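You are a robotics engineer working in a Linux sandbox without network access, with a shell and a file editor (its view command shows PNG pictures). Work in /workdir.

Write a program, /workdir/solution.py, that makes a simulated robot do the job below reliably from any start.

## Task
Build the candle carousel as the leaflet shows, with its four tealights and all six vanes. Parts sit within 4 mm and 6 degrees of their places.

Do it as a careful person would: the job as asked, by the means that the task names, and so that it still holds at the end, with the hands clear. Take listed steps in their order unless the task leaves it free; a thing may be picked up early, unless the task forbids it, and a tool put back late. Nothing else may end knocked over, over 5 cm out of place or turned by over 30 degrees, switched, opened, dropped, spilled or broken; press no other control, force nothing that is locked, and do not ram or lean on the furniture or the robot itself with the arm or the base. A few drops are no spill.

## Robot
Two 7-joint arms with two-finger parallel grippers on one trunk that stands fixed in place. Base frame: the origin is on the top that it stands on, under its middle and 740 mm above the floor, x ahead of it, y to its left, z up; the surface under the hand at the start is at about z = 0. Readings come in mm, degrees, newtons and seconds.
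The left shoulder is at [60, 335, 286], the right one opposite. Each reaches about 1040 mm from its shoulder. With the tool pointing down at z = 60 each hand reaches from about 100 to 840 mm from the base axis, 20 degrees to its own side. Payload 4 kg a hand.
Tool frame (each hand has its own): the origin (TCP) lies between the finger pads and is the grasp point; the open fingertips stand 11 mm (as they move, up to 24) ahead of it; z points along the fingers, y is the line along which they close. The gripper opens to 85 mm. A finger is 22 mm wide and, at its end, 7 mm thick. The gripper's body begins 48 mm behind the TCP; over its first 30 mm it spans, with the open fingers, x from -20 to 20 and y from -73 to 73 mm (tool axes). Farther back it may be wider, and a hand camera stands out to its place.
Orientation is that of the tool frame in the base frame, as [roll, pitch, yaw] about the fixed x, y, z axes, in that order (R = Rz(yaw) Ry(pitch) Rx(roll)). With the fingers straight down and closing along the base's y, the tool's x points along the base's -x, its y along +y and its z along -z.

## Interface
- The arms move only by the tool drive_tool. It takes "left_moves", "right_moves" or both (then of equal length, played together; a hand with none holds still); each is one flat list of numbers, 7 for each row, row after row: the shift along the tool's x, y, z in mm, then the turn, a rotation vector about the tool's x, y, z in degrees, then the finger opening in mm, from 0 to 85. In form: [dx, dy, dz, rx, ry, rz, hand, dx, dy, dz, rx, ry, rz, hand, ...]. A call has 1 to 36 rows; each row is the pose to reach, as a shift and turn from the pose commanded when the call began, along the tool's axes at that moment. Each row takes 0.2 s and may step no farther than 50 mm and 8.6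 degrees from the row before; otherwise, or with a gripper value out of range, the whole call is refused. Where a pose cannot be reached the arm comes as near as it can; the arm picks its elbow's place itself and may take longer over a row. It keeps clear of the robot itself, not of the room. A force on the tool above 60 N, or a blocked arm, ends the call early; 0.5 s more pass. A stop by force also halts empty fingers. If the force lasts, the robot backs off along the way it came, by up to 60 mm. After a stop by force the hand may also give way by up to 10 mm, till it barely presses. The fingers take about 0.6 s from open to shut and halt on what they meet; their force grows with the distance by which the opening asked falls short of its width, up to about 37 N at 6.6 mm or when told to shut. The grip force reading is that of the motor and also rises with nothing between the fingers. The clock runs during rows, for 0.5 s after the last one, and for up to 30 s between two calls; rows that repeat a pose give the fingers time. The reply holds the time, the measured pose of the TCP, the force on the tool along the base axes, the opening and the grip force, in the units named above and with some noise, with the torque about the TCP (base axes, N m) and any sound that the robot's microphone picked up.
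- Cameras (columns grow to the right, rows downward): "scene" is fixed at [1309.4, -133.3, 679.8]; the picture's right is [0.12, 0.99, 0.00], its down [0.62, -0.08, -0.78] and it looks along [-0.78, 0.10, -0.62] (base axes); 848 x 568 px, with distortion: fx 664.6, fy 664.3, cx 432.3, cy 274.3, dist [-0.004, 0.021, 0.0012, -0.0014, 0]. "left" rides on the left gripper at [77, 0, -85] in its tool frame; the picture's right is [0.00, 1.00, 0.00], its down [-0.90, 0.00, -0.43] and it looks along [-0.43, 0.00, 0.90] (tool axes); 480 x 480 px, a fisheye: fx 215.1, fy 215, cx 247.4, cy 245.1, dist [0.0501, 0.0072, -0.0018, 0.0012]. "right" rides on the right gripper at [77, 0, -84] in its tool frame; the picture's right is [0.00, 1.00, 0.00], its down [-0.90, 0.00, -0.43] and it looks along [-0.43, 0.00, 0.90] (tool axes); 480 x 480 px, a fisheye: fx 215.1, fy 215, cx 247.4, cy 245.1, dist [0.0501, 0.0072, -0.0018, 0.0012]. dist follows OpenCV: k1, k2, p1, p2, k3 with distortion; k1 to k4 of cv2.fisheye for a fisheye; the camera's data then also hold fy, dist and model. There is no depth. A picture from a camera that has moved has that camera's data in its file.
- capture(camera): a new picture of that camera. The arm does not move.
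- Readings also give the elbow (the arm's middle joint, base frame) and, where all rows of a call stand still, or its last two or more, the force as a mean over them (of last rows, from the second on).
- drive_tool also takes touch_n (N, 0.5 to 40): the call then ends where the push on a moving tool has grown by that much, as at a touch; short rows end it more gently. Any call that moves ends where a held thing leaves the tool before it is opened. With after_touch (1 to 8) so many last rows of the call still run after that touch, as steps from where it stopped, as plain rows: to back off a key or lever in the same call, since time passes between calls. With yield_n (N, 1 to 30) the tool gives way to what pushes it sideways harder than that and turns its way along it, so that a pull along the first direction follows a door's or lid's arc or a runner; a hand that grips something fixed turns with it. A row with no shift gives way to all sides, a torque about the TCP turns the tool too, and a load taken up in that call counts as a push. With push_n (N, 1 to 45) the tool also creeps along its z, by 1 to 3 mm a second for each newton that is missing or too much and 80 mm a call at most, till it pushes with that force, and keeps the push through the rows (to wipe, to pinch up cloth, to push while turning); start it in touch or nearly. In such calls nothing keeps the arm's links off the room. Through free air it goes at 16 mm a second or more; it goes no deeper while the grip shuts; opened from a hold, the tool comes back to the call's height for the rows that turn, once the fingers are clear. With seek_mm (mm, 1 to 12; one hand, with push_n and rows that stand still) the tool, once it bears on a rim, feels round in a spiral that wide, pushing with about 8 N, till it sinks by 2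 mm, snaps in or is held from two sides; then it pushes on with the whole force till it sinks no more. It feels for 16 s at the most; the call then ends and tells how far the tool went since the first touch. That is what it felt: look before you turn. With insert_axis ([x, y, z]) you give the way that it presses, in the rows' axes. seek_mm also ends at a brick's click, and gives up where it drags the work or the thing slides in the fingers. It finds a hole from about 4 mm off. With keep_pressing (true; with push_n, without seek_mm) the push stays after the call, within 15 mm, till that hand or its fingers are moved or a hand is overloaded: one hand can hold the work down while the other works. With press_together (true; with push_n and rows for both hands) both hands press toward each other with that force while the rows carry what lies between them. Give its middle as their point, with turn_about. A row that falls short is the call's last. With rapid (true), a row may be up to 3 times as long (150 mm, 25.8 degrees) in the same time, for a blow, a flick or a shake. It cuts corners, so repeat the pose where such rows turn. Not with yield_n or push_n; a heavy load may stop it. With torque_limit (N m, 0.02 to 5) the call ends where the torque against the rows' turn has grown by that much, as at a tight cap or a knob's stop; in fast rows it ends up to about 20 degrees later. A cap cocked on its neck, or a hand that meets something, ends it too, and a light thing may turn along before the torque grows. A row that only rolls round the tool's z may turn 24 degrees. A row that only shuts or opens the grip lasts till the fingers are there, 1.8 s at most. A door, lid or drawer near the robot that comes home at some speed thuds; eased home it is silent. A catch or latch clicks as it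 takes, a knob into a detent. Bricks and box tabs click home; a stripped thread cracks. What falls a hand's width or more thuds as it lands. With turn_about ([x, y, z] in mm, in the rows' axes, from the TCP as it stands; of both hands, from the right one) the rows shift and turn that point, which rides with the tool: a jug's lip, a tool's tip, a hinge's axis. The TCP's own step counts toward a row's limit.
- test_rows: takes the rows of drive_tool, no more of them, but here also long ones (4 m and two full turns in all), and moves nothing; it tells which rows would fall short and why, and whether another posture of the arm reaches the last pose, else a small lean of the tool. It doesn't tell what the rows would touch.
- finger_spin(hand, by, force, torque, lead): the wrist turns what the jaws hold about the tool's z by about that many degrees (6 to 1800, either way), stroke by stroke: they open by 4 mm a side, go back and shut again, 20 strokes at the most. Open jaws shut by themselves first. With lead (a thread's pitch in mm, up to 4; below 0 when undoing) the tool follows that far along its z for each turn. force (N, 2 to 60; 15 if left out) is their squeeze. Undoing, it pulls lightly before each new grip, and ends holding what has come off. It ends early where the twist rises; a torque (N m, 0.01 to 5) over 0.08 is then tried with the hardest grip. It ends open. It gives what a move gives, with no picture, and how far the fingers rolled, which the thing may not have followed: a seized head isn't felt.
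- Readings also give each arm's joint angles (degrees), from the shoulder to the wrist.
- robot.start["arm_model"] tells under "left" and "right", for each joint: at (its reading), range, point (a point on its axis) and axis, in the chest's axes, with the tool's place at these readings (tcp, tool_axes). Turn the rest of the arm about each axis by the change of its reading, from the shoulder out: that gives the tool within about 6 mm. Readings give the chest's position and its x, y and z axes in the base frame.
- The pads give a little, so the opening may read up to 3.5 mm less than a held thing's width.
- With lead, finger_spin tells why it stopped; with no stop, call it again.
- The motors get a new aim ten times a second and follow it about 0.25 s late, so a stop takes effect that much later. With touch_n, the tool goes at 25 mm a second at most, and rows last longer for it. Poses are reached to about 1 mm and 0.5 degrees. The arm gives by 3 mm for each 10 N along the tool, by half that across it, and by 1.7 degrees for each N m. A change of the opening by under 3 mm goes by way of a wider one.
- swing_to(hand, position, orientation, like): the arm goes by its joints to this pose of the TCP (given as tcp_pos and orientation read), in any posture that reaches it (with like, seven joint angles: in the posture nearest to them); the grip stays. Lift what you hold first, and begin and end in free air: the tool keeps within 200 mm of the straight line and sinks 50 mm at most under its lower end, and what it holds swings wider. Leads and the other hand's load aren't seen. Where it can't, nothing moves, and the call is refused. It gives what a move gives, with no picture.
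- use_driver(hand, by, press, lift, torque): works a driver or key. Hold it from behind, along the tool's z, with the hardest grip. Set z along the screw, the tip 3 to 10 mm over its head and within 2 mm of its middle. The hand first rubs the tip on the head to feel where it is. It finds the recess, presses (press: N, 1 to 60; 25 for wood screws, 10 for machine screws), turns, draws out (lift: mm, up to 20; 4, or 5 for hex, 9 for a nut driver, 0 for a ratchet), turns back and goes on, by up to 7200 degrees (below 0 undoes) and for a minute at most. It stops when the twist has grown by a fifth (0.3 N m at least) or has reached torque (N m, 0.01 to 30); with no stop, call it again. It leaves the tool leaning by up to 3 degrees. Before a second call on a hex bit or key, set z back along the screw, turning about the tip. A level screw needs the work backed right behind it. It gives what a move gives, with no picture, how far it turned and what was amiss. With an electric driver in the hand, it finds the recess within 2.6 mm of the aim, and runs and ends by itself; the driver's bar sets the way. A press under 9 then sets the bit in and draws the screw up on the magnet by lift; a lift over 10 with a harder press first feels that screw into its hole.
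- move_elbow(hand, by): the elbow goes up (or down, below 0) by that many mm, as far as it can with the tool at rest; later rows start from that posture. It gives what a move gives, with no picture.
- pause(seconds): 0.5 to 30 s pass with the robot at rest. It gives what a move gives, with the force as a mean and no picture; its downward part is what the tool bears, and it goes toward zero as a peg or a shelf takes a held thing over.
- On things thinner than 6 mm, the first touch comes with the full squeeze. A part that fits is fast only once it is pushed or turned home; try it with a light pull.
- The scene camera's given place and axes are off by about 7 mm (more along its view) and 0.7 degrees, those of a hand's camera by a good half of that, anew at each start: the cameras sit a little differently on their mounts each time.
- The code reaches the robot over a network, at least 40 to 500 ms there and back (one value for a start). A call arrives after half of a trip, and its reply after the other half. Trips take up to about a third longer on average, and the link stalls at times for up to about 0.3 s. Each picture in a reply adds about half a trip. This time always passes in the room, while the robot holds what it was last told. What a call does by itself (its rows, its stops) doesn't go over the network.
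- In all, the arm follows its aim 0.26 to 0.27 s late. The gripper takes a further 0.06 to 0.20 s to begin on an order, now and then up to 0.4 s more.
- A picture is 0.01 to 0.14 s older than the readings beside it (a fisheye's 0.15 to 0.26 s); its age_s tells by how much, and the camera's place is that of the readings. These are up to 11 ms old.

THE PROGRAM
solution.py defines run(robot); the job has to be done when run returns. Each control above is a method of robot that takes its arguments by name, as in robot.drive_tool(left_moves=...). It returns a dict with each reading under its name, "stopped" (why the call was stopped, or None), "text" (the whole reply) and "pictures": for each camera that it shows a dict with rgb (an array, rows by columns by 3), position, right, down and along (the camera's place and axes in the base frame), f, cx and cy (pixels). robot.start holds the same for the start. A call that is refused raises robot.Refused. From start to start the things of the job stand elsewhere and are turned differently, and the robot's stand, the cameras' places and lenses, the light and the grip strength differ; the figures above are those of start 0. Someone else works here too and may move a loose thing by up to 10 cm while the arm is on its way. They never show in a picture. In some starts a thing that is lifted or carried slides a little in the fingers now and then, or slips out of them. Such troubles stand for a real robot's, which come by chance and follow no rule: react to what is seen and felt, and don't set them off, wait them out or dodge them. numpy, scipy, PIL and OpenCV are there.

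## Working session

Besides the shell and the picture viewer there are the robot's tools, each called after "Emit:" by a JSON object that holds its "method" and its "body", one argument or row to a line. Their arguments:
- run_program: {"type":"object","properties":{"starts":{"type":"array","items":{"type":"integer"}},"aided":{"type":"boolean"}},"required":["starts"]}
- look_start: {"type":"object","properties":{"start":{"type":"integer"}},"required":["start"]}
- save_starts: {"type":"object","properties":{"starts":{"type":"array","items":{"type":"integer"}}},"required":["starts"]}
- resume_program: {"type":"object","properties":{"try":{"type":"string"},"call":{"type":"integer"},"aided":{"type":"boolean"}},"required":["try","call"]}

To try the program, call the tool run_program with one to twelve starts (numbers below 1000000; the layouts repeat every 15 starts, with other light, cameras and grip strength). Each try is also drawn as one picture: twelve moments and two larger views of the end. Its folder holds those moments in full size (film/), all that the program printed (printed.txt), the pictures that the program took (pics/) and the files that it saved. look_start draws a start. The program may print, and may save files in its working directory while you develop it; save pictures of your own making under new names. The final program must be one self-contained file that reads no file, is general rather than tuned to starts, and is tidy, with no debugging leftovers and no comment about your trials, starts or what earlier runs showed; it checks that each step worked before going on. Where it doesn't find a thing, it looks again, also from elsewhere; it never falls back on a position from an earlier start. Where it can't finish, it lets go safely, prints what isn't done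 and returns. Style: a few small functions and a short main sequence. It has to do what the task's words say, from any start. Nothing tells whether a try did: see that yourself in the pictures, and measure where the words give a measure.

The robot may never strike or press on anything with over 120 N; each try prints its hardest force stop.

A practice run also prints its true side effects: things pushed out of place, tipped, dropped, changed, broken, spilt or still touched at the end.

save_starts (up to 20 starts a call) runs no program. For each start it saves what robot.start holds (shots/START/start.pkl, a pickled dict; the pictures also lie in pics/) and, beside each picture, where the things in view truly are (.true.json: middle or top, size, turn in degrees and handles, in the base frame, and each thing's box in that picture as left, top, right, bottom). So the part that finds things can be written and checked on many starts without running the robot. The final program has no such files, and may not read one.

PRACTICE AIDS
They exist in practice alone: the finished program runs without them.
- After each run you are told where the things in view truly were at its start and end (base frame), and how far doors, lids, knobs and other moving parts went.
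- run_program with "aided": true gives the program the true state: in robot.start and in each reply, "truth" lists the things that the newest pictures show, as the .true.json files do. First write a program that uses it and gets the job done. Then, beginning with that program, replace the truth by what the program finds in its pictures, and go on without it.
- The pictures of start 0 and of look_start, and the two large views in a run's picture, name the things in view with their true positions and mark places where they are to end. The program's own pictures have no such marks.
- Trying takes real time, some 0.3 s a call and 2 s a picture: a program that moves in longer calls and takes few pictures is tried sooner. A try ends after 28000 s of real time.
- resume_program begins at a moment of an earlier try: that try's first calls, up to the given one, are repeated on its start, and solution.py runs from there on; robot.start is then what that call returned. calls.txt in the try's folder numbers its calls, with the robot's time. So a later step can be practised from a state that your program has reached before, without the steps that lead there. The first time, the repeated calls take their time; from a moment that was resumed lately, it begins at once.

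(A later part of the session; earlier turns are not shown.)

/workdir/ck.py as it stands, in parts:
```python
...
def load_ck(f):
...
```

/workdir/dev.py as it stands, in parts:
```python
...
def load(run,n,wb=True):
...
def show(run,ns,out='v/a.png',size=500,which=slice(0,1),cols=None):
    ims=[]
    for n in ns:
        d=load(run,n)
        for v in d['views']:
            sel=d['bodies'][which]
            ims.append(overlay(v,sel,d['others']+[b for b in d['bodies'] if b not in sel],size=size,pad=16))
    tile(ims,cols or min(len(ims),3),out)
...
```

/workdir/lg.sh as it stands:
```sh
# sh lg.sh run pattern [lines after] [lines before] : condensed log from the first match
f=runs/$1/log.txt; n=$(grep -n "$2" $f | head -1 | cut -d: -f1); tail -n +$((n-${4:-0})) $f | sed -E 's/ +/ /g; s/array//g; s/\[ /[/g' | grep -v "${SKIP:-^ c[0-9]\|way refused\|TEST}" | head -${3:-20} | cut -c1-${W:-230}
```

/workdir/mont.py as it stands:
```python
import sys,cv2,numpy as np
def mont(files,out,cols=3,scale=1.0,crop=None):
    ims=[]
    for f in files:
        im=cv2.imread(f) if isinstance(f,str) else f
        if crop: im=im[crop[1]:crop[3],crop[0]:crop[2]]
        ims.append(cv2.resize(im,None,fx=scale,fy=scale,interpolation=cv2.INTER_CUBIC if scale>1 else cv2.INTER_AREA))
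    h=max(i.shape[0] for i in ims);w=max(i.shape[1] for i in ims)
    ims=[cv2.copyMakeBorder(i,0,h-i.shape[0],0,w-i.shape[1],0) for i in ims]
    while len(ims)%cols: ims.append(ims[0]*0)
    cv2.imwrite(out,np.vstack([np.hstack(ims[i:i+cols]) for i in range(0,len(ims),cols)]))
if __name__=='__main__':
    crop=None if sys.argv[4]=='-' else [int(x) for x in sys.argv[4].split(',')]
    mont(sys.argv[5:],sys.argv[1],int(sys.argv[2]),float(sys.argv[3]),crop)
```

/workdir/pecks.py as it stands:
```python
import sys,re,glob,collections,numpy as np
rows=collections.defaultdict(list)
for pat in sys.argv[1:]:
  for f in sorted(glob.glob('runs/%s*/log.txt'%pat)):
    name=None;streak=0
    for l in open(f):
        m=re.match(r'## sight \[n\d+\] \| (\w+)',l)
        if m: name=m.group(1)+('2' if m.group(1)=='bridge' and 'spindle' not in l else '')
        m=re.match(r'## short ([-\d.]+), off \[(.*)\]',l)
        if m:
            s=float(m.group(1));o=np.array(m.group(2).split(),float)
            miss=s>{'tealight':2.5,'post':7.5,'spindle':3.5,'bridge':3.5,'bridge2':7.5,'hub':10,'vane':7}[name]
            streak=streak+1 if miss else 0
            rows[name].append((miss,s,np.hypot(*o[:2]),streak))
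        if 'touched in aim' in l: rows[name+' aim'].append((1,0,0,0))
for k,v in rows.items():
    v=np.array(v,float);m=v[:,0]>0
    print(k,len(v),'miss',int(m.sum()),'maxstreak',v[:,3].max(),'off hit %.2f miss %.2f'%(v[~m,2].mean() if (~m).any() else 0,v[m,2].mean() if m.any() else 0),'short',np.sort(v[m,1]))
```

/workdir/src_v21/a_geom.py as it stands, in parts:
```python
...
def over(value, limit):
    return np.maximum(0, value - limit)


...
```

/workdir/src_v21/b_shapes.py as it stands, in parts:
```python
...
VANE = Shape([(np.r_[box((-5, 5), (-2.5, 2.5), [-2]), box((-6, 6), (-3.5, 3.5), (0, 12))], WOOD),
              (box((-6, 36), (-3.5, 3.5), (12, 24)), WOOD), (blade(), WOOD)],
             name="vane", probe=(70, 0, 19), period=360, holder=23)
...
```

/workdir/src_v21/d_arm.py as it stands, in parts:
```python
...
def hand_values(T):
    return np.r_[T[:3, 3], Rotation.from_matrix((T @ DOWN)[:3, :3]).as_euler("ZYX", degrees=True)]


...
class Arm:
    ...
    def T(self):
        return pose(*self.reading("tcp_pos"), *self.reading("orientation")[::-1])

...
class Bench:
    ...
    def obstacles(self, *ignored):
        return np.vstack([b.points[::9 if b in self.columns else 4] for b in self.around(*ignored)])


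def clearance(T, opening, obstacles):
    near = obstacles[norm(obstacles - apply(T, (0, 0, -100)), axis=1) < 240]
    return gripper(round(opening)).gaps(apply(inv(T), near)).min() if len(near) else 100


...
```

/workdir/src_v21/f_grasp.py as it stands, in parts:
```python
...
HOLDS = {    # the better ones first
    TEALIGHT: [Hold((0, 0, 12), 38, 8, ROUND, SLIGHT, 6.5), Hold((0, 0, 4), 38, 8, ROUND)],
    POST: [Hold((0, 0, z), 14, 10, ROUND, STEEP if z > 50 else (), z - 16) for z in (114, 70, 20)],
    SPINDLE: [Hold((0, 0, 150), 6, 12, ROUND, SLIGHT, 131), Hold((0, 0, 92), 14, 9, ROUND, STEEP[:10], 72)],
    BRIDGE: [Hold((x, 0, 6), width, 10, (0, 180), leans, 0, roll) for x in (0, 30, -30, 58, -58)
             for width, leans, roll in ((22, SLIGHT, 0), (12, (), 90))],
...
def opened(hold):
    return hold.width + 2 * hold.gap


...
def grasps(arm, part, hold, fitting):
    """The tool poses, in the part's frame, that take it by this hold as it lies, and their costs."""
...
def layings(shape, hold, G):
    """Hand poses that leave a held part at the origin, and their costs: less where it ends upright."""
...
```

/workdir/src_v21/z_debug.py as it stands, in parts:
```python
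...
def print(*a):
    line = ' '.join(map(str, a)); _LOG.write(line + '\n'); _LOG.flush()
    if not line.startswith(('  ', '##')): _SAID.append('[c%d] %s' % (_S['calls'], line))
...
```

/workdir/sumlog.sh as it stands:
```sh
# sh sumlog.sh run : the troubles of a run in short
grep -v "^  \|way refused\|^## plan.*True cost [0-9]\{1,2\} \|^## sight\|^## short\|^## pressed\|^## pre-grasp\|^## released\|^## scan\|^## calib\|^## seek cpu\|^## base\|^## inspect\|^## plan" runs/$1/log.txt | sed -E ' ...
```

Emit:
{"method": "run_program", "body": {
  "starts": [300,301,303,304,305,307,308,309,312,314]
}}

```text
start 300: the program ran to its end; ended at 1094 s after 541 calls; force stops 0; side effects: none; picture: runs/023_start300/film.png
truly, at the start (base frame, mm): carousel base middle [489.0, 20.0, 21.0], turned 144.0 degrees; carousel vane middle [827.0, -200.0, 22.0], turned -36.0 degrees; carousel vane middle [800.0, -238.0, 22.0], turned -36.0 degrees; carousel vane middle [773.0, -275.0, 22.0], turned -36.0 degrees; carousel vane middle [747.0, -312.0, 22.0], turned -36.0 degrees; carousel vane middle [720.0, -350.0, 22.0], turned -36.0 degrees; carousel vane middle [693.0, -387.0, 22.0], turned -36.0 degrees; carousel tealight middle [731.0, -143.0, 17.0], turned 144.0 degrees; carousel tealight middle [690.0, -200.0, 17.0], turned 144.0 degrees; carousel tealight middle [649.0, -257.0, 17.0], turned 144.0 degrees; carousel tealight middle [608.0, -314.0, 17.0], turned 144.0 degrees; carousel post middle [147.0, 175.0, 81.0], turned 150.0 degrees; carousel post middle [185.0, 240.0, 81.0], turned 150.0 degrees; carousel spindle middle [228.0, 134.0, 96.0], turned 150.0 degrees; carousel bridge middle [369.0, 220.0, 27.0], turned -120.0 degrees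; carousel hub middle [290.0, 283.0, 32.0], turned 150.0 degrees
truly, at the end (base frame, mm): carousel base middle [489.0, 20.0, 21.0], turned 144.0 degrees; carousel vane middle [435.0, 58.0, 192.0], turned 144.0 degrees; carousel vane middle [544.0, -20.0, 192.0], turned -36.0 degrees; carousel vane middle [429.0, -8.0, 192.0], turned -156.0 degrees; carousel vane middle [550.0, 47.0, 192.0], turned 24.0 degrees; carousel vane middle [496.0, 85.0, 192.0], turned 84.0 degrees; carousel vane middle [483.0, -47.0, 192.0], turned -96.0 degrees; carousel tealight middle [495.0, -56.0, 28.0], turned -11.0 degrees; carousel tealight middle [484.0, 96.0, 28.0], turned 34.0 degrees; carousel tealight middle [564.0, 38.0, 28.0], turned 154.0 degrees; carousel tealight middle [415.0, 1.0, 28.0], turned 19.0 degrees; carousel post middle [537.0, -14.0, 92.0], turned -66.0 degrees; carousel post middle [442.0, 53.0, 92.0], turned -6.0 degrees; carousel spindle middle [489.0, 20.0, 107.0], turned -21.0 degrees; carousel bridge middle [490.0, 20.0, 154.0], turned 145.0 degrees; carousel hub middle [490.0, 19.0, 195.0], turned -96.0 degrees
 | sim 1094 real 1738

start 301: the program ran to its end; ended at 906 s after 558 calls; force stops 0; side effects: none; picture: runs/023_start301/film.png
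truly, at the start (base frame, mm): carousel base middle [517.0, 12.0, 21.0], turned 133.0 degrees; carousel vane middle [800.0, -122.0, 22.0], turned -37.0 degrees; carousel vane middle [772.0, -159.0, 22.0], turned -37.0 degrees; carousel vane middle [745.0, -195.0, 22.0], turned -37.0 degrees; carousel vane middle [717.0, -232.0, 22.0], turned -37.0 degrees; carousel vane middle [689.0, -269.0, 22.0], turned -37.0 degrees; carousel vane middle [661.0, -305.0, 22.0], turned -37.0 degrees; carousel tealight middle [705.0, -63.0, 17.0], turned 143.0 degrees; carousel tealight middle [663.0, -118.0, 17.0], turned 143.0 degrees; carousel tealight middle [621.0, -174.0, 17.0], turned 143.0 degrees; carousel tealight middle [578.0, -230.0, 17.0], turned 143.0 degrees; carousel post middle [147.0, 236.0, 81.0], turned 128.0 degrees; carousel post middle [206.0, 282.0, 81.0], turned 128.0 degrees; carousel spindle middle [206.0, 168.0, 96.0], turned 128.0 degrees; carousel bridge middle [370.0, 193.0, 27.0], turned -142.0 degrees; carousel hub middle [320.0, 281.0, 32.0], turned 128.0 degrees
truly, at the end (base frame, mm): carousel base middle [517.0, 12.0, 21.0], turned 133.0 degrees; carousel vane middle [464.0, 52.0, 192.0], turned 143.0 degrees; carousel vane middle [571.0, -28.0, 192.0], turned -37.0 degrees; carousel vane middle [510.0, -54.0, 192.0], turned -97.0 degrees; carousel vane middle [525.0, 78.0, 192.0], turned 83.0 degrees; carousel vane middle [457.0, -15.0, 192.0], turned -157.0 degrees; carousel vane middle [579.0, 39.0, 192.0], turned 23.0 degrees; carousel tealight middle [509.0, -63.0, 28.0], turned -24.0 degrees; carousel tealight middle [526.0, 87.0, 28.0], turned 171.0 degrees; carousel tealight middle [442.0, 8.0, 28.0], turned 6.0 degrees; carousel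 tealight middle [593.0, 16.0, 28.0], turned -159.0 degrees; carousel post middle [478.0, 54.0, 92.0], turned -42.0 degrees; carousel post middle [557.0, -31.0, 92.0], turned -52.0 degrees; carousel spindle middle [517.0, 12.0, 107.0], turned -13.0 degrees; carousel bridge middle [517.0, 12.0, 154.0], turned -48.0 degrees; carousel hub middle [518.0, 12.0, 195.0], turned -37.0 degrees
 | sim 906 real 1605

start 303: the program ran to its end; ended at 911 s after 584 calls; force stops 0; side effects: none; picture: runs/023_start303/film.png
truly, at the start (base frame, mm): carousel base middle [473.0, 6.0, 21.0], turned 162.0 degrees; carousel vane middle [835.0, -205.0, 22.0], turned -40.0 degrees; carousel vane middle [806.0, -240.0, 22.0], turned -40.0 degrees; carousel vane middle [776.0, -275.0, 22.0], turned -40.0 degrees; carousel vane middle [746.0, -311.0, 22.0], turned -40.0 degrees; carousel vane middle [717.0, -346.0, 22.0], turned -40.0 degrees; carousel vane middle [687.0, -381.0, 22.0], turned -40.0 degrees; carousel tealight middle [743.0, -141.0, 17.0], turned 140.0 degrees; carousel tealight middle [698.0, -195.0, 17.0], turned 140.0 degrees; carousel tealight middle [653.0, -248.0, 17.0], turned 140.0 degrees; carousel tealight middle [608.0, -302.0, 17.0], turned 140.0 degrees; carousel post middle [137.0, 240.0, 81.0], turned 124.0 degrees; carousel post middle [199.0, 282.0, 81.0], turned 124.0 degrees; carousel spindle middle [191.0, 168.0, 96.0], turned 124.0 degrees; carousel bridge middle [356.0, 183.0, 27.0], turned -146.0 degrees; carousel hub middle [313.0, 274.0, 32.0], turned 124.0 degrees
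truly, at the end (base frame, mm): carousel base middle [473.0, 6.0, 21.0], turned 162.0 degrees; carousel vane middle [411.0, 29.0, 192.0], turned 160.0 degrees; carousel vane middle [536.0, -17.0, 192.0], turned -20.0 degrees; carousel vane middle [422.0, -37.0, 192.0], turned -140.0 degrees; carousel vane middle [524.0, 49.0, 192.0], turned 40.0 degrees; carousel vane middle [462.0, 72.0, 192.0], turned 100.0 degrees; carousel vane middle [485.0, -60.0, 192.0], turned -80.0 degrees; carousel tealight middle [445.0, 77.0, 28.0], turned -163.0 degrees; carousel tealight middle [501.0, -64.0, 28.0], turned -163.0 degrees; carousel tealight middle [538.0, 46.0, 28.0], turned 137.0 degrees; carousel tealight middle [408.0, -34.0, 28.0], turned -43.0 degrees; carousel post middle [418.0, 25.0, 92.0], turned -74.0 degrees; carousel post middle [528.0, -12.0, 92.0], turned -45.0 degrees; carousel spindle middle [473.0, 6.0, 107.0], turned -45.0 degrees; carousel bridge middle [474.0, 6.0, 154.0], turned 162.0 degrees; carousel hub middle [473.0, 6.0, 195.0], turned -140.0 degrees
 | sim 911 real 1598

start 304: the program ran to its end; ended at 1090 s after 635 calls; force stops 0; side effects: none; picture: runs/023_start304/film.png
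truly, at the start (base frame, mm): carousel base middle [503.0, -26.0, 21.0], turned 152.0 degrees; carousel vane middle [819.0, -199.0, 22.0], turned -51.0 degrees; carousel vane middle [783.0, -228.0, 22.0], turned -51.0 degrees; carousel vane middle [747.0, -257.0, 22.0], turned -51.0 degrees; carousel vane middle [712.0, -286.0, 22.0], turned -51.0 degrees; carousel vane middle [676.0, -315.0, 22.0], turned -51.0 degrees; carousel vane middle [640.0, -345.0, 22.0], turned -51.0 degrees; carousel tealight middle [740.0, -119.0, 17.0], turned 129.0 degrees; carousel tealight middle [686.0, -163.0, 17.0], turned 129.0 degrees; carousel tealight middle [632.0, -207.0, 17.0], turned 129.0 degrees; carousel tealight middle [578.0, -252.0, 17.0], turned 129.0 degrees; carousel post middle [181.0, 167.0, 81.0], turned 142.0 degrees; carousel post middle [227.0, 226.0, 81.0], turned 142.0 degrees; carousel spindle middle [255.0, 116.0, 96.0], turned 142.0 degrees; carousel bridge middle [407.0, 181.0, 27.0], turned -128.0 degrees; carousel hub middle [337.0, 254.0, 32.0], turned 142.0 degrees
truly, at the end (base frame, mm): carousel base middle [503.0, -26.0, 21.0], turned 152.0 degrees; carousel vane middle [446.0, 7.0, 192.0], turned 150.0 degrees; carousel vane middle [561.0, -59.0, 192.0], turned -30.0 degrees; carousel vane middle [446.0, -59.0, 192.0], turned -150.0 degrees; carousel vane middle [561.0, 7.0, 192.0], turned 30.0 degrees; carousel vane middle [504.0, -93.0, 192.0], turned -90.0 degrees; carousel vane middle [504.0, 41.0, 192.0], turned 90.0 degrees; carousel tealight middle [488.0, 49.0, 28.0], turned -4.0 degrees; carousel tealight middle [518.0, -101.0, 28.0], turned 176.0 degrees; carousel tealight middle [574.0, 3.0, 28.0], turned -19.0 degrees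; carousel tealight middle [434.0, -54.0, 28.0], turned 146.0 degrees; carousel post middle [555.0, -54.0, 92.0], turned -67.0 degrees; carousel post middle [452.0, 1.0, 92.0], turned 10.0 degrees; carousel spindle middle [503.0, -26.0, 107.0], turned -34.0 degrees; carousel bridge middle [504.0, -26.0, 154.0], turned -28.0 degrees; carousel hub middle [503.0, -26.0, 195.0], turned -90.0 degrees
 | sim 1090 real 1839

start 305: the program ran to its end; ended at 1031 s after 592 calls; force stops 0; side effects: none; picture: runs/023_start305/film.png
truly, at the start (base frame, mm): carousel base middle [468.0, -15.0, 21.0], turned 123.0 degrees; carousel vane middle [823.0, -172.0, 22.0], turned -38.0 degrees; carousel vane middle [795.0, -208.0, 22.0], turned -38.0 degrees; carousel vane middle [767.0, -245.0, 22.0], turned -38.0 degrees; carousel vane middle [739.0, -281.0, 22.0], turned -38.0 degrees; carousel vane middle [711.0, -318.0, 22.0], turned -38.0 degrees; carousel vane middle [682.0, -354.0, 22.0], turned -38.0 degrees; carousel tealight middle [729.0, -112.0, 17.0], turned 142.0 degrees; carousel tealight middle [686.0, -167.0, 17.0], turned 142.0 degrees; carousel tealight middle [643.0, -223.0, 17.0], turned 142.0 degrees; carousel tealight middle [600.0, -278.0, 17.0], turned 142.0 degrees; carousel post middle [100.0, 226.0, 81.0], turned 133.0 degrees; carousel post middle [155.0, 277.0, 81.0], turned 133.0 degrees; carousel spindle middle [166.0, 164.0, 96.0], turned 133.0 degrees; carousel bridge middle [326.0, 205.0, 27.0], turned -137.0 degrees; carousel hub middle [269.0, 288.0, 32.0], turned 133.0 degrees
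truly, at the end (base frame, mm): carousel base middle [468.0, -15.0, 21.0], turned 123.0 degrees; carousel vane middle [532.0, 2.0, 192.0], turned 15.0 degrees; carousel vane middle [403.0, -32.0, 192.0], turned -165.0 degrees; carousel vane middle [485.0, 49.0, 192.0], turned 75.0 degrees; carousel vane middle [450.0, -79.0, 192.0], turned -105.0 degrees; carousel vane middle [421.0, 32.0, 192.0], turned 135.0 degrees; carousel vane middle [515.0, -62.0, 192.0], turned -45.0 degrees; carousel tealight middle [393.0, -5.0, 28.0], turned 11.0 degrees; carousel tealight middle [544.0, -24.0, 28.0], turned 10.0 degrees; carousel tealight middle [446.0, -87.0, 28.0], turned 161.0 degrees; carousel tealight middle [491.0, 58.0, 28.0], turned -19.0 degrees; carousel post middle [499.0, -64.0, 92.0], turned -104.0 degrees; carousel post middle [436.0, 34.0, 92.0], turned -104.0 degrees; carousel spindle middle [468.0, -15.0, 107.0], turned 16.0 degrees; carousel bridge middle [468.0, -14.0, 154.0], turned -57.0 degrees; carousel hub middle [468.0, -15.0, 195.0], turned -165.0 degrees
 | sim 1031 real 1689

start 307: the program ran to its end; ended at 921 s after 596 calls; force stops 0; side effects: none; picture: runs/023_start307/film.png
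truly, at the start (base frame, mm): carousel base middle [492.0, -21.0, 21.0], turned 136.0 degrees; carousel vane middle [808.0, -141.0, 22.0], turned -37.0 degrees; carousel vane middle [781.0, -177.0, 22.0], turned -37.0 degrees; carousel vane middle [753.0, -214.0, 22.0], turned -37.0 degrees; carousel vane middle [725.0, -251.0, 22.0], turned -37.0 degrees; carousel vane middle [698.0, -288.0, 22.0], turned -37.0 degrees; carousel vane middle [670.0, -325.0, 22.0], turned -37.0 degrees; carousel tealight middle [713.0, -82.0, 17.0], turned 143.0 degrees; carousel tealight middle [671.0, -138.0, 17.0], turned 143.0 degrees; carousel tealight middle [629.0, -194.0, 17.0], turned 143.0 degrees; carousel tealight middle [587.0, -250.0, 17.0], turned 143.0 degrees; carousel post middle [178.0, 221.0, 81.0], turned 124.0 degrees; carousel post middle [240.0, 263.0, 81.0], turned 124.0 degrees; carousel spindle middle [233.0, 149.0, 96.0], turned 124.0 degrees; carousel bridge middle [398.0, 163.0, 27.0], turned -146.0 degrees; carousel hub middle [354.0, 255.0, 32.0], turned 124.0 degrees
truly, at the end (base frame, mm): carousel base middle [492.0, -21.0, 21.0], turned 136.0 degrees; carousel vane middle [443.0, 25.0, 192.0], turned 137.0 degrees; carousel vane middle [541.0, -66.0, 192.0], turned -43.0 degrees; carousel vane middle [428.0, -40.0, 192.0], turned -163.0 degrees; carousel vane middle [556.0, -1.0, 192.0], turned 17.0 degrees; carousel vane middle [507.0, 44.0, 192.0], turned 77.0 degrees; carousel vane middle [477.0, -86.0, 192.0], turned -103.0 degrees; carousel tealight middle [487.0, -96.0, 28.0], turned 174.0 degrees; carousel tealight middle [496.0, 55.0, 28.0], turned -7.0 degrees; carousel tealight middle [568.0, -13.0, 28.0], turned -171.0 degrees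; carousel tealight middle [416.0, -28.0, 28.0], turned 24.0 degrees; carousel post middle [450.0, 20.0, 92.0], turned -40.0 degrees; carousel post middle [534.0, -61.0, 92.0], turned -71.0 degrees; carousel spindle middle [492.0, -20.0, 107.0], turned -101.0 degrees; carousel bridge middle [492.0, -20.0, 154.0], turned 135.0 degrees; carousel hub middle [492.0, -21.0, 195.0], turned -163.0 degrees
 | sim 921 real 1637

start 308: the program ran to its end; ended at 1860 s after 738 calls; force stops 0; side effects: none; picture: runs/023_start308/film.png
truly, at the start (base frame, mm): carousel base middle [522.0, -5.0, 21.0], turned 129.0 degrees; carousel vane middle [832.0, -197.0, 22.0], turned -49.0 degrees; carousel vane middle [797.0, -227.0, 22.0], turned -49.0 degrees; carousel vane middle [762.0, -257.0, 22.0], turned -49.0 degrees; carousel vane middle [727.0, -288.0, 22.0], turned -49.0 degrees; carousel vane middle [693.0, -318.0, 22.0], turned -49.0 degrees; carousel vane middle [658.0, -348.0, 22.0], turned -49.0 degrees; carousel tealight middle [751.0, -119.0, 17.0], turned 131.0 degrees; carousel tealight middle [698.0, -165.0, 17.0], turned 131.0 degrees; carousel tealight middle [645.0, -211.0, 17.0], turned 131.0 degrees; carousel tealight middle [592.0, -257.0, 17.0], turned 131.0 degrees; carousel post middle [178.0, 195.0, 81.0], turned 133.0 degrees; carousel post middle [233.0, 246.0, 81.0], turned 133.0 degrees; carousel spindle middle [243.0, 133.0, 96.0], turned 133.0 degrees; carousel bridge middle [404.0, 173.0, 27.0], turned -137.0 degrees; carousel hub middle [347.0, 257.0, 32.0], turned 133.0 degrees
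truly, at the end (base frame, mm): carousel base middle [522.0, -5.0, 21.0], turned 129.0 degrees; carousel vane middle [583.0, -30.0, 193.0], turned -22.0 degrees; carousel vane middle [460.0, 20.0, 191.0], turned 157.0 degrees; carousel vane middle [531.0, -71.0, 190.0], turned -82.0 degrees; carousel vane middle [513.0, 61.0, 194.0], turned 97.0 degrees; carousel vane middle [469.0, -45.0, 189.0], turned -143.0 degrees; carousel vane middle [649.0, -280.0, 24.0], turned 70.0 degrees; carousel tealight middle [509.0, -80.0, 28.0], turned -175.0 degrees; carousel tealight middle [446.0, -4.0, 28.0], turned 5.0 degrees; carousel tealight middle [599.0, -6.0, 28.0], turned 2.0 degrees; carousel tealight middle [536.0, 69.0, 28.0], turned -25.0 degrees; carousel post middle [486.0, 40.0, 92.0], turned -7.0 degrees; carousel post middle [559.0, -50.0, 92.0], turned -98.0 degrees; carousel spindle middle [522.0, -5.0, 107.0], turned -7.0 degrees; carousel bridge middle [523.0, -5.0, 154.0], turned 129.0 degrees; carousel hub middle [522.0, -5.0, 195.0], turned -82.0 degrees
[c505] the vane slipped out of the fingers; [c583] the fingers met something beside the vane; [c596] the vane lies where the hands cannot take it; [c611] the vane lies where the hands cannot take it; [c625] the vane lies where the hands cannot take it; [c640] the vane lies where the hands cannot take it; [c661] the fingers met something beside the vane; [c677] the vane lies where the hands cannot take it; [c693] the vane lies where the hands cannot take it; [c708] the vane lies where the hands cannot take it; [c721] the vane lies where the hands cannot take it; [c735] the vane lies where the hands cannot take it; [c735] a vane could not be fitted; [c738] Not done: 1 x vane not fitted | sim 1859 real 3647

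start 309: the program ran to its end; ended at 1175 s after 577 calls; force stops 0; side effects: none; picture: runs/023_start309/film.png
truly, at the start (base frame, mm): carousel base middle [477.0, 32.0, 21.0], turned 163.0 degrees; carousel vane middle [811.0, -153.0, 22.0], turned -41.0 degrees; carousel vane middle [781.0, -188.0, 22.0], turned -41.0 degrees; carousel vane middle [750.0, -222.0, 22.0], turned -41.0 degrees; carousel vane middle [720.0, -257.0, 22.0], turned -41.0 degrees; carousel vane middle [690.0, -292.0, 22.0], turned -41.0 degrees; carousel vane middle [660.0, -327.0, 22.0], turned -41.0 degrees; carousel tealight middle [720.0, -87.0, 17.0], turned 139.0 degrees; carousel tealight middle [674.0, -140.0, 17.0], turned 139.0 degrees; carousel tealight middle [628.0, -193.0, 17.0], turned 139.0 degrees; carousel tealight middle [582.0, -246.0, 17.0], turned 139.0 degrees; carousel post middle [70.0, 199.0, 81.0], turned 135.0 degrees; carousel post middle [123.0, 252.0, 81.0], turned 135.0 degrees; carousel spindle middle [137.0, 139.0, 96.0], turned 135.0 degrees; carousel bridge middle [296.0, 186.0, 27.0], turned -135.0 degrees; carousel hub middle [236.0, 267.0, 32.0], turned 135.0 degrees
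truly, at the end (base frame, mm): carousel base middle [477.0, 32.0, 21.0], turned 163.0 degrees; carousel vane middle [421.0, 67.0, 192.0], turned 147.0 degrees; carousel vane middle [533.0, -5.0, 192.0], turned -33.0 degrees; carousel vane middle [418.0, 1.0, 192.0], turned -153.0 degrees; carousel vane middle [536.0, 62.0, 192.0], turned 27.0 degrees; carousel vane middle [480.0, 98.0, 192.0], turned 87.0 degrees; carousel vane middle [474.0, -35.0, 192.0], turned -93.0 degrees; carousel tealight middle [447.0, 102.0, 28.0], turned -163.0 degrees; carousel tealight middle [506.0, -38.0, 28.0], turned 152.0 degrees; carousel tealight middle [540.0, 73.0, 28.0], turned 138.0 degrees; carousel tealight middle [413.0, -10.0, 28.0], turned 122.0 degrees; carousel post middle [532.0, 14.0, 92.0], turned 28.0 degrees; carousel post middle [421.0, 48.0, 92.0], turned -2.0 degrees; carousel spindle middle [477.0, 31.0, 107.0], turned -62.0 degrees; carousel bridge middle [477.0, 31.0, 154.0], turned 163.0 degrees; carousel hub middle [477.0, 31.0, 195.0], turned -33.0 degrees
 | sim 1175 real 1897

start 312: the program ran to its end; ended at 911 s after 563 calls; force stops 0; side effects: none; picture: runs/023_start312/film.png
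truly, at the start (base frame, mm): carousel base middle [493.0, -5.0, 21.0], turned 165.0 degrees; carousel vane middle [818.0, -212.0, 22.0], turned -46.0 degrees; carousel vane middle [784.0, -244.0, 22.0], turned -46.0 degrees; carousel vane middle [751.0, -276.0, 22.0], turned -46.0 degrees; carousel vane middle [718.0, -308.0, 22.0], turned -46.0 degrees; carousel vane middle [685.0, -339.0, 22.0], turned -46.0 degrees; carousel vane middle [652.0, -371.0, 22.0], turned -46.0 degrees; carousel tealight middle [733.0, -138.0, 17.0], turned 134.0 degrees; carousel tealight middle [683.0, -187.0, 17.0], turned 134.0 degrees; carousel tealight middle [632.0, -235.0, 17.0], turned 134.0 degrees; carousel tealight middle [582.0, -284.0, 17.0], turned 134.0 degrees; carousel post middle [177.0, 229.0, 81.0], turned 133.0 degrees; carousel post middle [232.0, 280.0, 81.0], turned 133.0 degrees; carousel spindle middle [241.0, 166.0, 96.0], turned 133.0 degrees; carousel bridge middle [402.0, 205.0, 27.0], turned -137.0 degrees; carousel hub middle [346.0, 289.0, 32.0], turned 133.0 degrees
truly, at the end (base frame, mm): carousel base middle [493.0, -5.0, 21.0], turned 165.0 degrees; carousel vane middle [435.0, 27.0, 192.0], turned 151.0 degrees; carousel vane middle [551.0, -39.0, 192.0], turned -29.0 degrees; carousel vane middle [435.0, -40.0, 192.0], turned -149.0 degrees; carousel vane middle [550.0, 28.0, 192.0], turned 31.0 degrees; carousel vane middle [492.0, 61.0, 192.0], turned 91.0 degrees; carousel vane middle [493.0, -72.0, 192.0], turned -89.0 degrees; carousel tealight middle [555.0, 39.0, 28.0], turned -46.0 degrees; carousel tealight middle [431.0, -49.0, 28.0], turned 133.0 degrees; carousel tealight middle [461.0, 64.0, 28.0], turned 14.0 degrees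; carousel tealight middle [525.0, -74.0, 28.0], turned -152.0 degrees; carousel post middle [437.0, 10.0, 92.0], turned -32.0 degrees; carousel post middle [549.0, -20.0, 92.0], turned -62.0 degrees; carousel spindle middle [493.0, -5.0, 107.0], turned 14.0 degrees; carousel bridge middle [493.0, -5.0, 154.0], turned -14.0 degrees; carousel hub middle [493.0, -6.0, 195.0], turned -29.0 degrees
 | sim 911 real 1631

start 314: the program ran to its end; ended at 947 s after 528 calls; force stops 0; side effects: none; picture: runs/023_start314/film.png
truly, at the start (base frame, mm): carousel base middle [485.0, 74.0, 21.0], turned 129.0 degrees; carousel vane middle [848.0, -223.0, 22.0], turned -52.0 degrees; carousel vane middle [812.0, -252.0, 22.0], turned -52.0 degrees; carousel vane middle [776.0, -280.0, 22.0], turned -52.0 degrees; carousel vane middle [740.0, -308.0, 22.0], turned -52.0 degrees; carousel vane middle [704.0, -337.0, 22.0], turned -52.0 degrees; carousel vane middle [667.0, -365.0, 22.0], turned -52.0 degrees; carousel tealight middle [772.0, -142.0, 17.0], turned 128.0 degrees; carousel tealight middle [717.0, -185.0, 17.0], turned 128.0 degrees; carousel tealight middle [662.0, -228.0, 17.0], turned 128.0 degrees; carousel tealight middle [606.0, -271.0, 17.0], turned 128.0 degrees; carousel post middle [117.0, 229.0, 81.0], turned 137.0 degrees; carousel post middle [168.0, 284.0, 81.0], turned 137.0 degrees; carousel spindle middle [187.0, 172.0, 96.0], turned 137.0 degrees; carousel bridge middle [344.0, 224.0, 27.0], turned -133.0 degrees; carousel hub middle [281.0, 303.0, 32.0], turned 137.0 degrees
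truly, at the end (base frame, mm): carousel base middle [485.0, 74.0, 21.0], turned 129.0 degrees; carousel vane middle [548.0, 53.0, 192.0], turned -18.0 degrees; carousel vane middle [422.0, 95.0, 192.0], turned 162.0 degrees; carousel vane middle [499.0, 9.0, 192.0], turned -78.0 degrees; carousel vane middle [472.0, 139.0, 192.0], turned 102.0 degrees; carousel vane middle [436.0, 30.0, 192.0], turned -138.0 degrees; carousel vane middle [535.0, 118.0, 192.0], turned 42.0 degrees; carousel tealight middle [410.0, 77.0, 28.0], turned 1.0 degrees; carousel tealight middle [561.0, 72.0, 28.0], turned 2.0 degrees; carousel tealight middle [500.0, 149.0, 28.0], turned 1.0 degrees; carousel tealight middle [470.0, 1.0, 28.0], turned -13.0 degrees; carousel post middle [522.0, 29.0, 92.0], turned -95.0 degrees; carousel post middle [449.0, 120.0, 92.0], turned -5.0 degrees; carousel spindle middle [485.0, 74.0, 107.0], turned -94.0 degrees; carousel bridge middle [485.0, 74.0, 154.0], turned 129.0 degrees; carousel hub middle [485.0, 74.0, 195.0], turned -18.0 degrees
 | sim 947 real 1638
```

```bash
cd /workdir && W=200 sh lg.sh 023_start308 "slipped out" 60 6 | sed 's/ UNKNOWN.*//'; python3 pecks.py 023 | cut -c1-120
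```

```text
 ELBOW {'hand': 'right', 'by': 400} [357.8, -349.9, 585.8]
the vane slipped out of the fingers
 ELBOW {'hand': 'left', 'by': 400} [209.9, 261.6, 674.9]
 ELBOW {'hand': 'right', 'by': 400} [345.2, -251.9, 582.6]
 ELBOW {'hand': 'right', 'by': 400} [297.1, -379.6, 632.0]
## locate [n54] | vane (584.0 -101.0 8.9 | 44.7 4.0 -0.3) s0.46 | vane (488.2 -96.5 -3.1 | 9.2 -14.9 94.6) s0.45
 ELBOW {'hand': 'right', 'by': 400} [155.6, -105.1, 627.1]
 ELBOW {'hand': 'right', 'by': 400} [285.1, -381.2, 639.4]
 ELBOW {'hand': 'right', 'by': 400} [316.2, -375.1, 617.6]
## locate [n55]
 ELBOW {'hand': 'right', 'by': 400} [362.2, -388.7, 572.8]
## locate [n56]
 ELBOW {'hand': 'right', 'by': 400} [309.2, -222.2, 609.4]
 ELBOW {'hand': 'right', 'by': 400} [321.2, -376.5, 614.5]
## locate [n57]
## locate [n58]
## locate [n59] | vane (643.0 -328.0 24.0 | 69.9 11.8 -54.0) s0.67
 ELBOW {'hand': 'right', 'by': 400} [201.6, -246.9, 672.9]
 ELBOW {'hand': 'right', 'by': 400} [177.6, -184.1, 660.9]
 ELBOW {'hand': 'right', 'by': 400} [210.1, -187.4, 651.0]
 ELBOW {'hand': 'right', 'by': 400} [389.0, -340.3, 549.2]
## locate [n60] | vane (644.2 -328.3 23.6 | 70.3 7.5 -60.4) s0.60
## seek cpu 433
## plan vane right True cost inf None
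## plan vane left True cost inf None
## plan vane right False cost 654 ((0, 0, -2), ([-0., -19., 1., 90., -80., 0.]), ([653., -329., 40., 158., -19., 8.]))
## plan vane left False cost 1000 ((0, 0, -2), ([0., -9., 18., 90., -25., 0.]), ([635., -323., 40., 166., 35., 9.]))
 ELBOW {'hand': 'right', 'by': 400} [384.6, -317.0, 553.9]
## pre-grasp [n61] | vane (644.2 -328.0 23.6 | 70.0 7.5 -60.4) s0.78 was (644.2 -328.3 23.6 | 70.3 7.5 -60.4)
the fingers met something beside the vane
 ELBOW {'hand': 'right', 'by': 400} [210.5, -151.0, 633.0]
 ELBOW {'hand': 'right', 'by': 400} [217.6, -145.3, 631.0]
 ELBOW {'hand': 'right', 'by': 400} [384.1, -318.0, 552.5]
## locate [n62] | vane (643.8 -328.2 23.2 | 70.1 7.6 -58.9) s0.61
## seek cpu 61
## plan vane right True cost inf None
## plan vane left True cost inf None
## plan vane right False cost 859 ((0, 0, -2), ([-0., -19., 1., -90., 80., 0.]), ([653., -329., 41., -23., 21., -8.]))
## plan vane left False cost 1000 ((0, 0, -2), ([-0., -9., 18., -90., 25., 0.]), ([635., -322., 40., -15., -34., -9.]))
the vane lies where the hands cannot take it
 ELBOW {'hand': 'right', 'by': 400} [206.5, -157.4, 638.6]
 ELBOW {'hand': 'right', 'by': 400} [230.7, -170.4, 636.4]
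 ELBOW {'hand': 'right', 'by': 400} [395.0, -328.0, 539.6]
 ELBOW {'hand': 'right', 'by': 400} [384.1, -310.6, 551.4]
## locate [n63] | vane (644.2 -327.9 24.1 | 70.5 8.9 -59.3) s0.61
## seek cpu 64
## plan vane right True cost inf None
## plan vane left True cost inf None
## plan vane right False cost 880 ((0, 0, -2), ([-0., -19., 1., -90., 80., 0.]), ([653., -328., 41., -23., 20., -10.]))
## plan vane left False cost 1000 ((0, 0, -2), ([0., -8., 16., 90., -25., 0.]), ([636., -322., 39., 167., 34., 11.]))
the vane lies where the hands cannot take it
 ELBOW {'hand': 'right', 'by': 400} [206.3, -155.1, 641.0]
 ELBOW {'hand': 'right', 'by': 400} [229.3, -167.1, 634.5]
 ELBOW {'hand': 'right', 'by': 400} [381.3, -289.6, 551.0]
## locate [n64] | vane (644.1 -328.2 23.7 | 70.4 8.4 -59.4) s0.60
## seek cpu 62
## plan vane right True cost inf None
## plan vane left True cost inf None
## plan vane right False cost 855 ((0, 0, -2), ([-0., -19., 1., -90., 80., 0.]), ([653., -329., 40., -23., 20., -9.]))
## plan vane left False cost 1000 ((0, 0, -2), ([-0., -9., 17., -90., 25., 0.]), ([635., -323., 40., -14., -34., -10.]))
tealight 45 miss 4 maxstreak 2.0 off hit 0.59 miss 0.37 short [3.  3.3 3.8 4.4]
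post 26 miss 6 maxstreak 1.0 off hit 0.49 miss 0.45 short [12.8 12.9 13.8 14.2 14.5 14.9]
spindle 12 miss 2 maxstreak 2.0 off hit 0.68 miss 0.27 short [15.4 15.9]
bridge 10 miss 0 maxstreak 0.0 off hit 0.88 miss 0.00 short []
bridge2 18 miss 8 maxstreak 6.0 off hit 0.60 miss 1.05 short [13.1 13.7 13.7 13.7 14.1 14.4 14.4 14.6]
hub 10 miss 0 maxstreak 0.0 off hit 0.72 miss 0.00 short []
vane 86 miss 27 maxstreak 5.0 off hit 0.72 miss 0.91 short [10.7 10.9 11.  11.1 11.4 11.5 11.5 11.6 11.6 11.7 11.8 12.  
 12.1 12.2 12.3 12.3 12.6 12.7 12.8 12.8 13.1 13.2 13.2 14.1 14.8]
```

View /workdir/runs/023_start308/film.png

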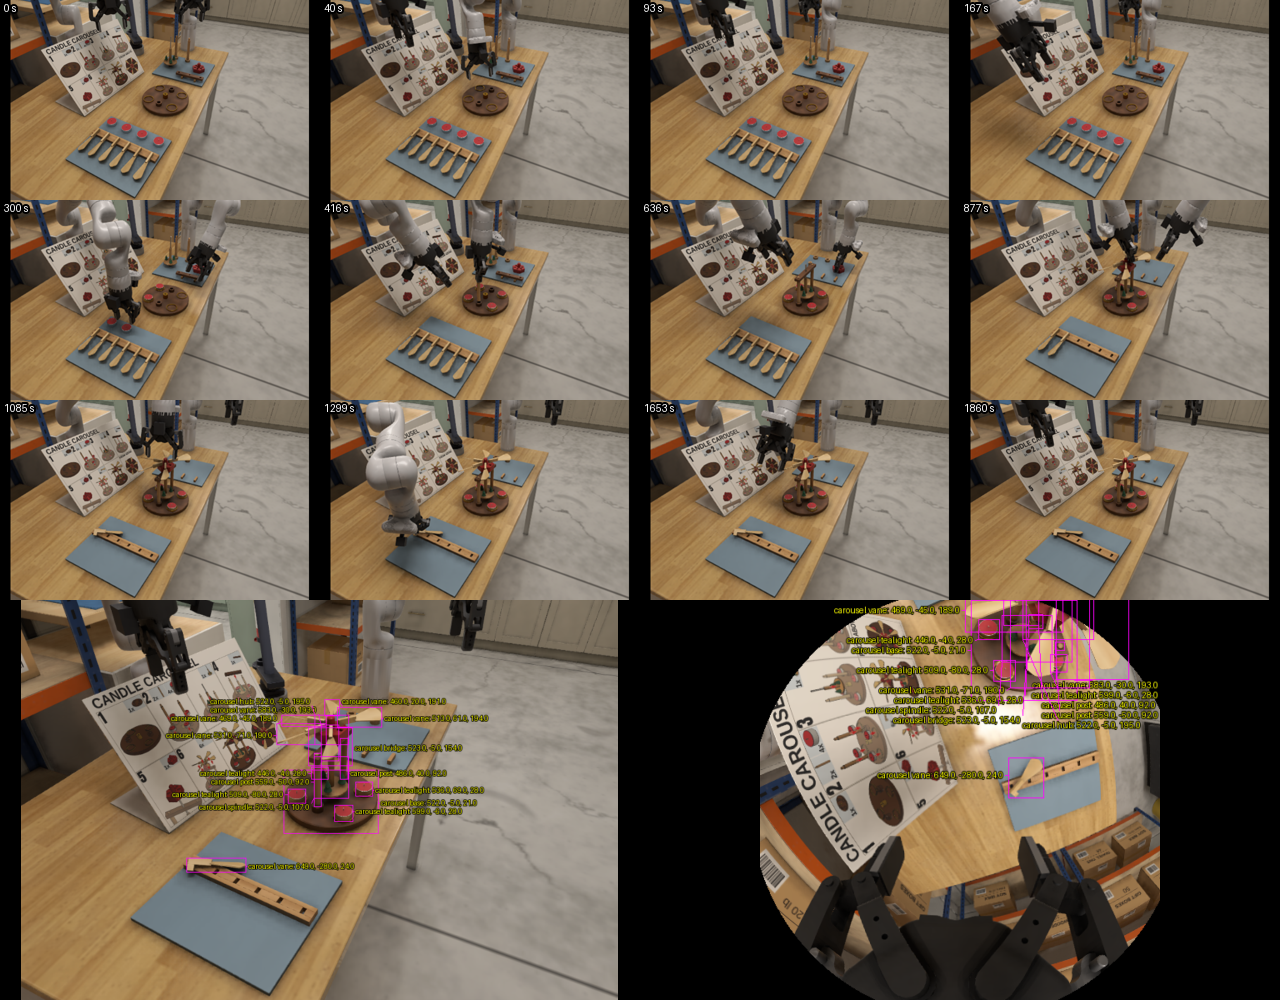

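```bash
cd /workdir && grep -n "  c49[5-9] \|  c50[0-6] \|  c58[0-3] " runs/023_start308/log.txt | sed -E 's/ +/ /g; s/\[ /[/g' | cut -c1-220; ls runs/023_start308/ck*; cat ck.py; python3 -c "
from dev import *
show('023_start308',[60,61],size=400,cols=4)"
```

```text
450: c497 t947/1587 r n4 d[0.4 -1.5 11.9] p[625.9 -312.5 76.7] o[-48.3 -11.3 0.1] F[0.3 -0.2 1.2] w16.8 j-2,45,-14,86,28,45,104 e580 touch_n=4 
451: c498 t950/1589 r n8 d[-0. 0. 28.] p[628.8 -317.6 49.4] o[-48.3 -11.3 0.1] F[-0.4 -0.7 0.3] w16.8 j-2,48,-13,87,29,42,103 e571 touch_n=4 
452: c499 t951/1590 r n1 d[-0.8 0.3 -0.5] p[630. -318. 50.] o[-48.3 -11.3 0.2] F[0.1 -0.6 0.5] w16.8 j-2,48,-13,87,29,42,103 e571 touch_n=4 
453: c500 t952/1593 r n1 d[0. -0. 0.] p[629.4 -317.4 50.3] o[-48.3 -11.3 0.2] F[1.4 1.1 0.7] w7.4 j-2,47,-13,87,29,42,103 e571 
454: c501 t954/1596 r n6 d[-6.1 0.1 -29.4] p[630.9 -317.3 79.8] o[-48.3 -11.3 0.2] F[-0.6 0.5 0.9] w7.0 j-2,45,-15,85,28,46,105 e585 
456: c504 t964/1613 r n20 d[-14.1 49.4 -42.4] p[670.6 -288.5 124.4] o[168. -0.2 -0. ] F[0.3 0.3 0.3] w7.0 j9,50,13,63,-11,68,-9 e555 
457: c505 t967/1616 r n20 d[-164.8 -226.4 -150.6] p[642. -215. 188.8] o[109.1 -3.9 -0.6] F[0.5 0.7 6.3] w0.0 j21,45,26,63,-23,76,-66 e577 row 12: the held thing left the tool; the commanded pose is now the measured one 
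513: c580 t1301/2407 r n2 d[0.1 -1. -5.2] p[668.6 -329.7 83.2] o[157.2 -19.9 8.5] F[-0.5 0.1 0.2] w17.9 j0,75,6,17,-5,108,-20 e388 touch_n=4 
514: c581 t1302/2408 r n1 d[-0. -0.7 -1.6] p[670.1 -329.1 84.9] o[157.2 -19.8 8.4] F[0.2 -0.5 -0.9] w17.9 j0,76,6,15,-5,109,-20 e385 touch_n=4 
515: c582 t1305/2412 r n15 d[-0.1 1.8 57.9] p[653.2 -330.3 44.8] o[157.3 -19.6 8.3] F[0. -0.4 0.1] w17.9 j1,72,5,32,-4,96,-19 e417 touch_n=4 row 14: TOUCH 
516: c583 t1307/2415 r n6 d[-0. 0.2 -55.7] p[673.2 -330.4 95.6] o[157.3 -20.1 8.3] F[0.8 -0.2 0. ] w17.9 j0,79,6,6,-5,115,-20 e359 
runs/023_start308/ck0082.pkl
runs/023_start308/ck0105.pkl
runs/023_start308/ck0133.pkl
runs/023_start308/ck0156.pkl
runs/023_start308/ck0183.pkl
runs/023_start308/ck0216.pkl
runs/023_start308/ck0243.pkl
runs/023_start308/ck0273.pkl
runs/023_start308/ck0314.pkl
runs/023_start308/ck0340.pkl
runs/023_start308/ck0372.pkl
runs/023_start308/ck0399.pkl
runs/023_start308/ck0432.pkl
runs/023_start308/ck0459.pkl
runs/023_start308/ck0492.pkl
# loads a checkpoint into a mock bench
from mock import *
import dev
def load_ck(f):
    st=int(f.split('start')[1].split('/')[0]);R=pickle.load(open(f,'rb'))
    r=Robot(st if glob.glob('shots/%d'%st) else st%15);b=r.b=Bench(r)
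    SH={**SHAPES,**{'h_'+k.name:s for k,s in HOLDERS.items()}}
    def _load(o,memo):
        if isinstance(o,tuple) and len(o) and isinstance(o[0],str) and o[0]=='Body':
            if o[1] not in memo:
                x=memo[o[1]]=Body(BASE,np.eye(4));vars(x).update({k:_load(v,memo) for k,v in o[2].items()})
            return memo[o[1]]
        if isinstance(o,tuple) and len(o) and isinstance(o[0],str) and o[0]=='Shape': return SH[o[1]]
        if isinstance(o,list): return [_load(v,memo) for v in o]
        if isinstance(o,dict): return {k:_load(v,memo) for k,v in o.items()}
        return o
    vars(b).update(_load(R['bench'],{}))
    return r,b
def plans(b,part):
    out=[]
    for a in b.arms:
        c,h,G=best_grasp(b,a,part,False,lambda h,G:layings(part.shape,h,G)[0].min())
        out.append((c,a.name,h and (h.point,h.width,h.gap),h and hand_values(part.T@G).round()))
    return min(out,key=lambda o:o[0])
```

View /workdir/v/a.png

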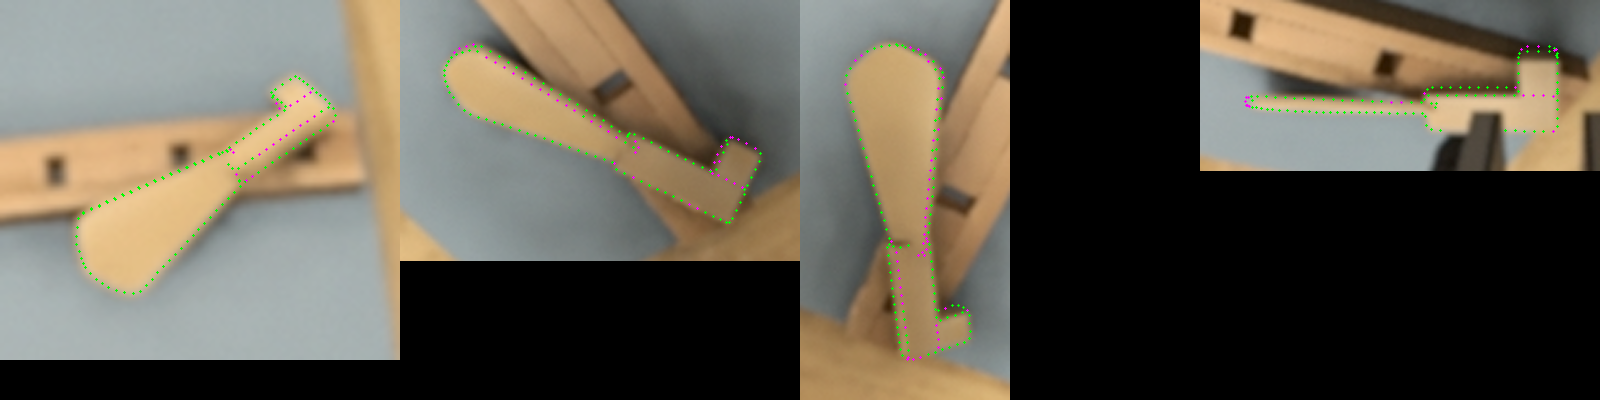

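```bash
cd /workdir && cat > t308.py <<'E'
from ck import *
import time
r,b=load_ck('runs/023_start308/ck0492.pkl')
part=load('023_start308',60)['bodies'][0]; b.loose=[part]
arm=b.right
obst=b.obstacles(part)
for hold in HOLDS[VANE]:
  for gap in (5,3):
    for sink in sorted({hold.sink,5,2,0}):
        h=hold._replace(gap=gap,sink=sink)
        G,c=grasps(arm,part,h,False)
        if not len(c): continue
        room=np.array([clearance(part.T@g,opened(h),obst) for g in G]); own=np.array([clearance(g,opened(h),VANE.points) for g in G])
        lay=np.array([layings(VANE,h,g)[0].min() for g in G])
        tot=c+2*over(20,room)+40*over(4,room)+lay+1e4*(own<1.5); i=tot.argmin()
        print(h.point,h.width,gap,sink,'n',len(c),'base %.0f room %.1f own %.1f lay %.0f tot %.0f'%(c[i],room[i],own[i],lay[i],tot[i]),hand_values(part.T@G[i]).round())
E
python3 t308.py
```

```text
(20, 0, 18) 12 5 0 n 44 base 248 room -1.1 own 1.7 lay 38 tot 533 [ 647. -309.   51.   65.   -1.   29.]
(20, 0, 18) 12 5 2 n 44 base 224 room -3.1 own 1.7 lay 39 tot 594 [ 646. -308.   49.   65.   -1.   29.]
(20, 0, 18) 12 5 5 n 44 base 207 room -4.3 own 1.7 lay 39 tot 628 [ 645. -307.   46.   65.   -1.   29.]
(20, 0, 18) 12 5 19 n 44 base 202 room -4.3 own 1.7 lay 40 tot 623 [ 643. -306.   42.   65.   -1.   29.]
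(20, 0, 18) 12 3 0 n 44 base 246 room -1.3 own 1.7 lay 33 tot 533 [ 647. -309.   51.   65.   -1.   29.]
(20, 0, 18) 12 3 2 n 44 base 224 room -2.2 own 1.7 lay 37 tot 556 [ 646. -308.   49.   65.   -1.   29.]
(20, 0, 18) 12 3 5 n 44 base 209 room -3.2 own 1.7 lay 39 tot 584 [ 645. -307.   46.   65.   -1.   29.]
(20, 0, 18) 12 3 19 n 44 base 198 room -3.8 own 1.7 lay 39 tot 597 [ 642. -306.   41.   65.   -1.   29.]
(62, 0, 18) 2.4 5 0 n 24 base 36 room 0.8 own -4.4 lay 17 tot 10218 [ 648. -273.   46.   69.  -23.    3.]
(62, 0, 18) 2.4 5 2 n 24 base 22 room -1.3 own -4.4 lay 17 tot 10293 [ 649. -271.   45.   69.  -18.    3.]
(62, 0, 18) 2.4 5 5 n 24 base 5 room -2.7 own -4.9 lay 17 tot 10335 [ 651. -265.   43.   70.   -3.    3.]
(62, 0, 18) 2.4 5 19 n 24 base 5 room -2.7 own -5.4 lay 18 tot 10336 [ 651. -264.   37.   70.    2.    3.]
(62, 0, 18) 2.4 3 0 n 24 base 35 room 0.8 own -4.9 lay 17 tot 10216 [ 648. -273.   46.   69.  -23.    3.]
(62, 0, 18) 2.4 3 2 n 24 base 28 room -1.1 own -4.9 lay 18 tot 10291 [ 648. -274.   44.   69.  -27.    3.]
(62, 0, 18) 2.4 3 5 n 24 base 9 room -4.0 own -5.0 lay 16 tot 10395 [ 650. -267.   43.   70.   -8.    3.]
(62, 0, 18) 2.4 3 19 n 24 base 5 room -4.7 own -5.5 lay 17 tot 10419 [ 651. -265.   37.   70.   -3.    3.]
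(0, 0, -2) 12 5 0 n 48 base 89 room -1.3 own 1.7 lay 41 tot 382 [ 654. -329.   45.  158.  -19.    8.]
(0, 0, -2) 12 5 2 n 48 base 73 room -3.3 own 1.7 lay 44 tot 454 [ 654. -329.   43.  158.  -19.    8.]
(0, 0, -2) 12 5 5 n 48 base 52 room -4.0 own 1.7 lay 44 tot 466 [ 653. -329.   40.  158.  -19.    8.]
(0, 0, -2) 12 3 0 n 48 base 91 room -1.2 own 1.7 lay 39 tot 381 [ 654. -329.   45.  158.  -19.    8.]
(0, 0, -2) 12 3 2 n 48 base 74 room -1.6 own 1.7 lay 44 tot 383 [ 654. -329.   43.  158.  -19.    8.]
(0, 0, -2) 12 3 5 n 48 base 54 room -2.1 own 1.7 lay 44 tot 387 [ 653. -329.   40.  158.  -19.    8.]
```

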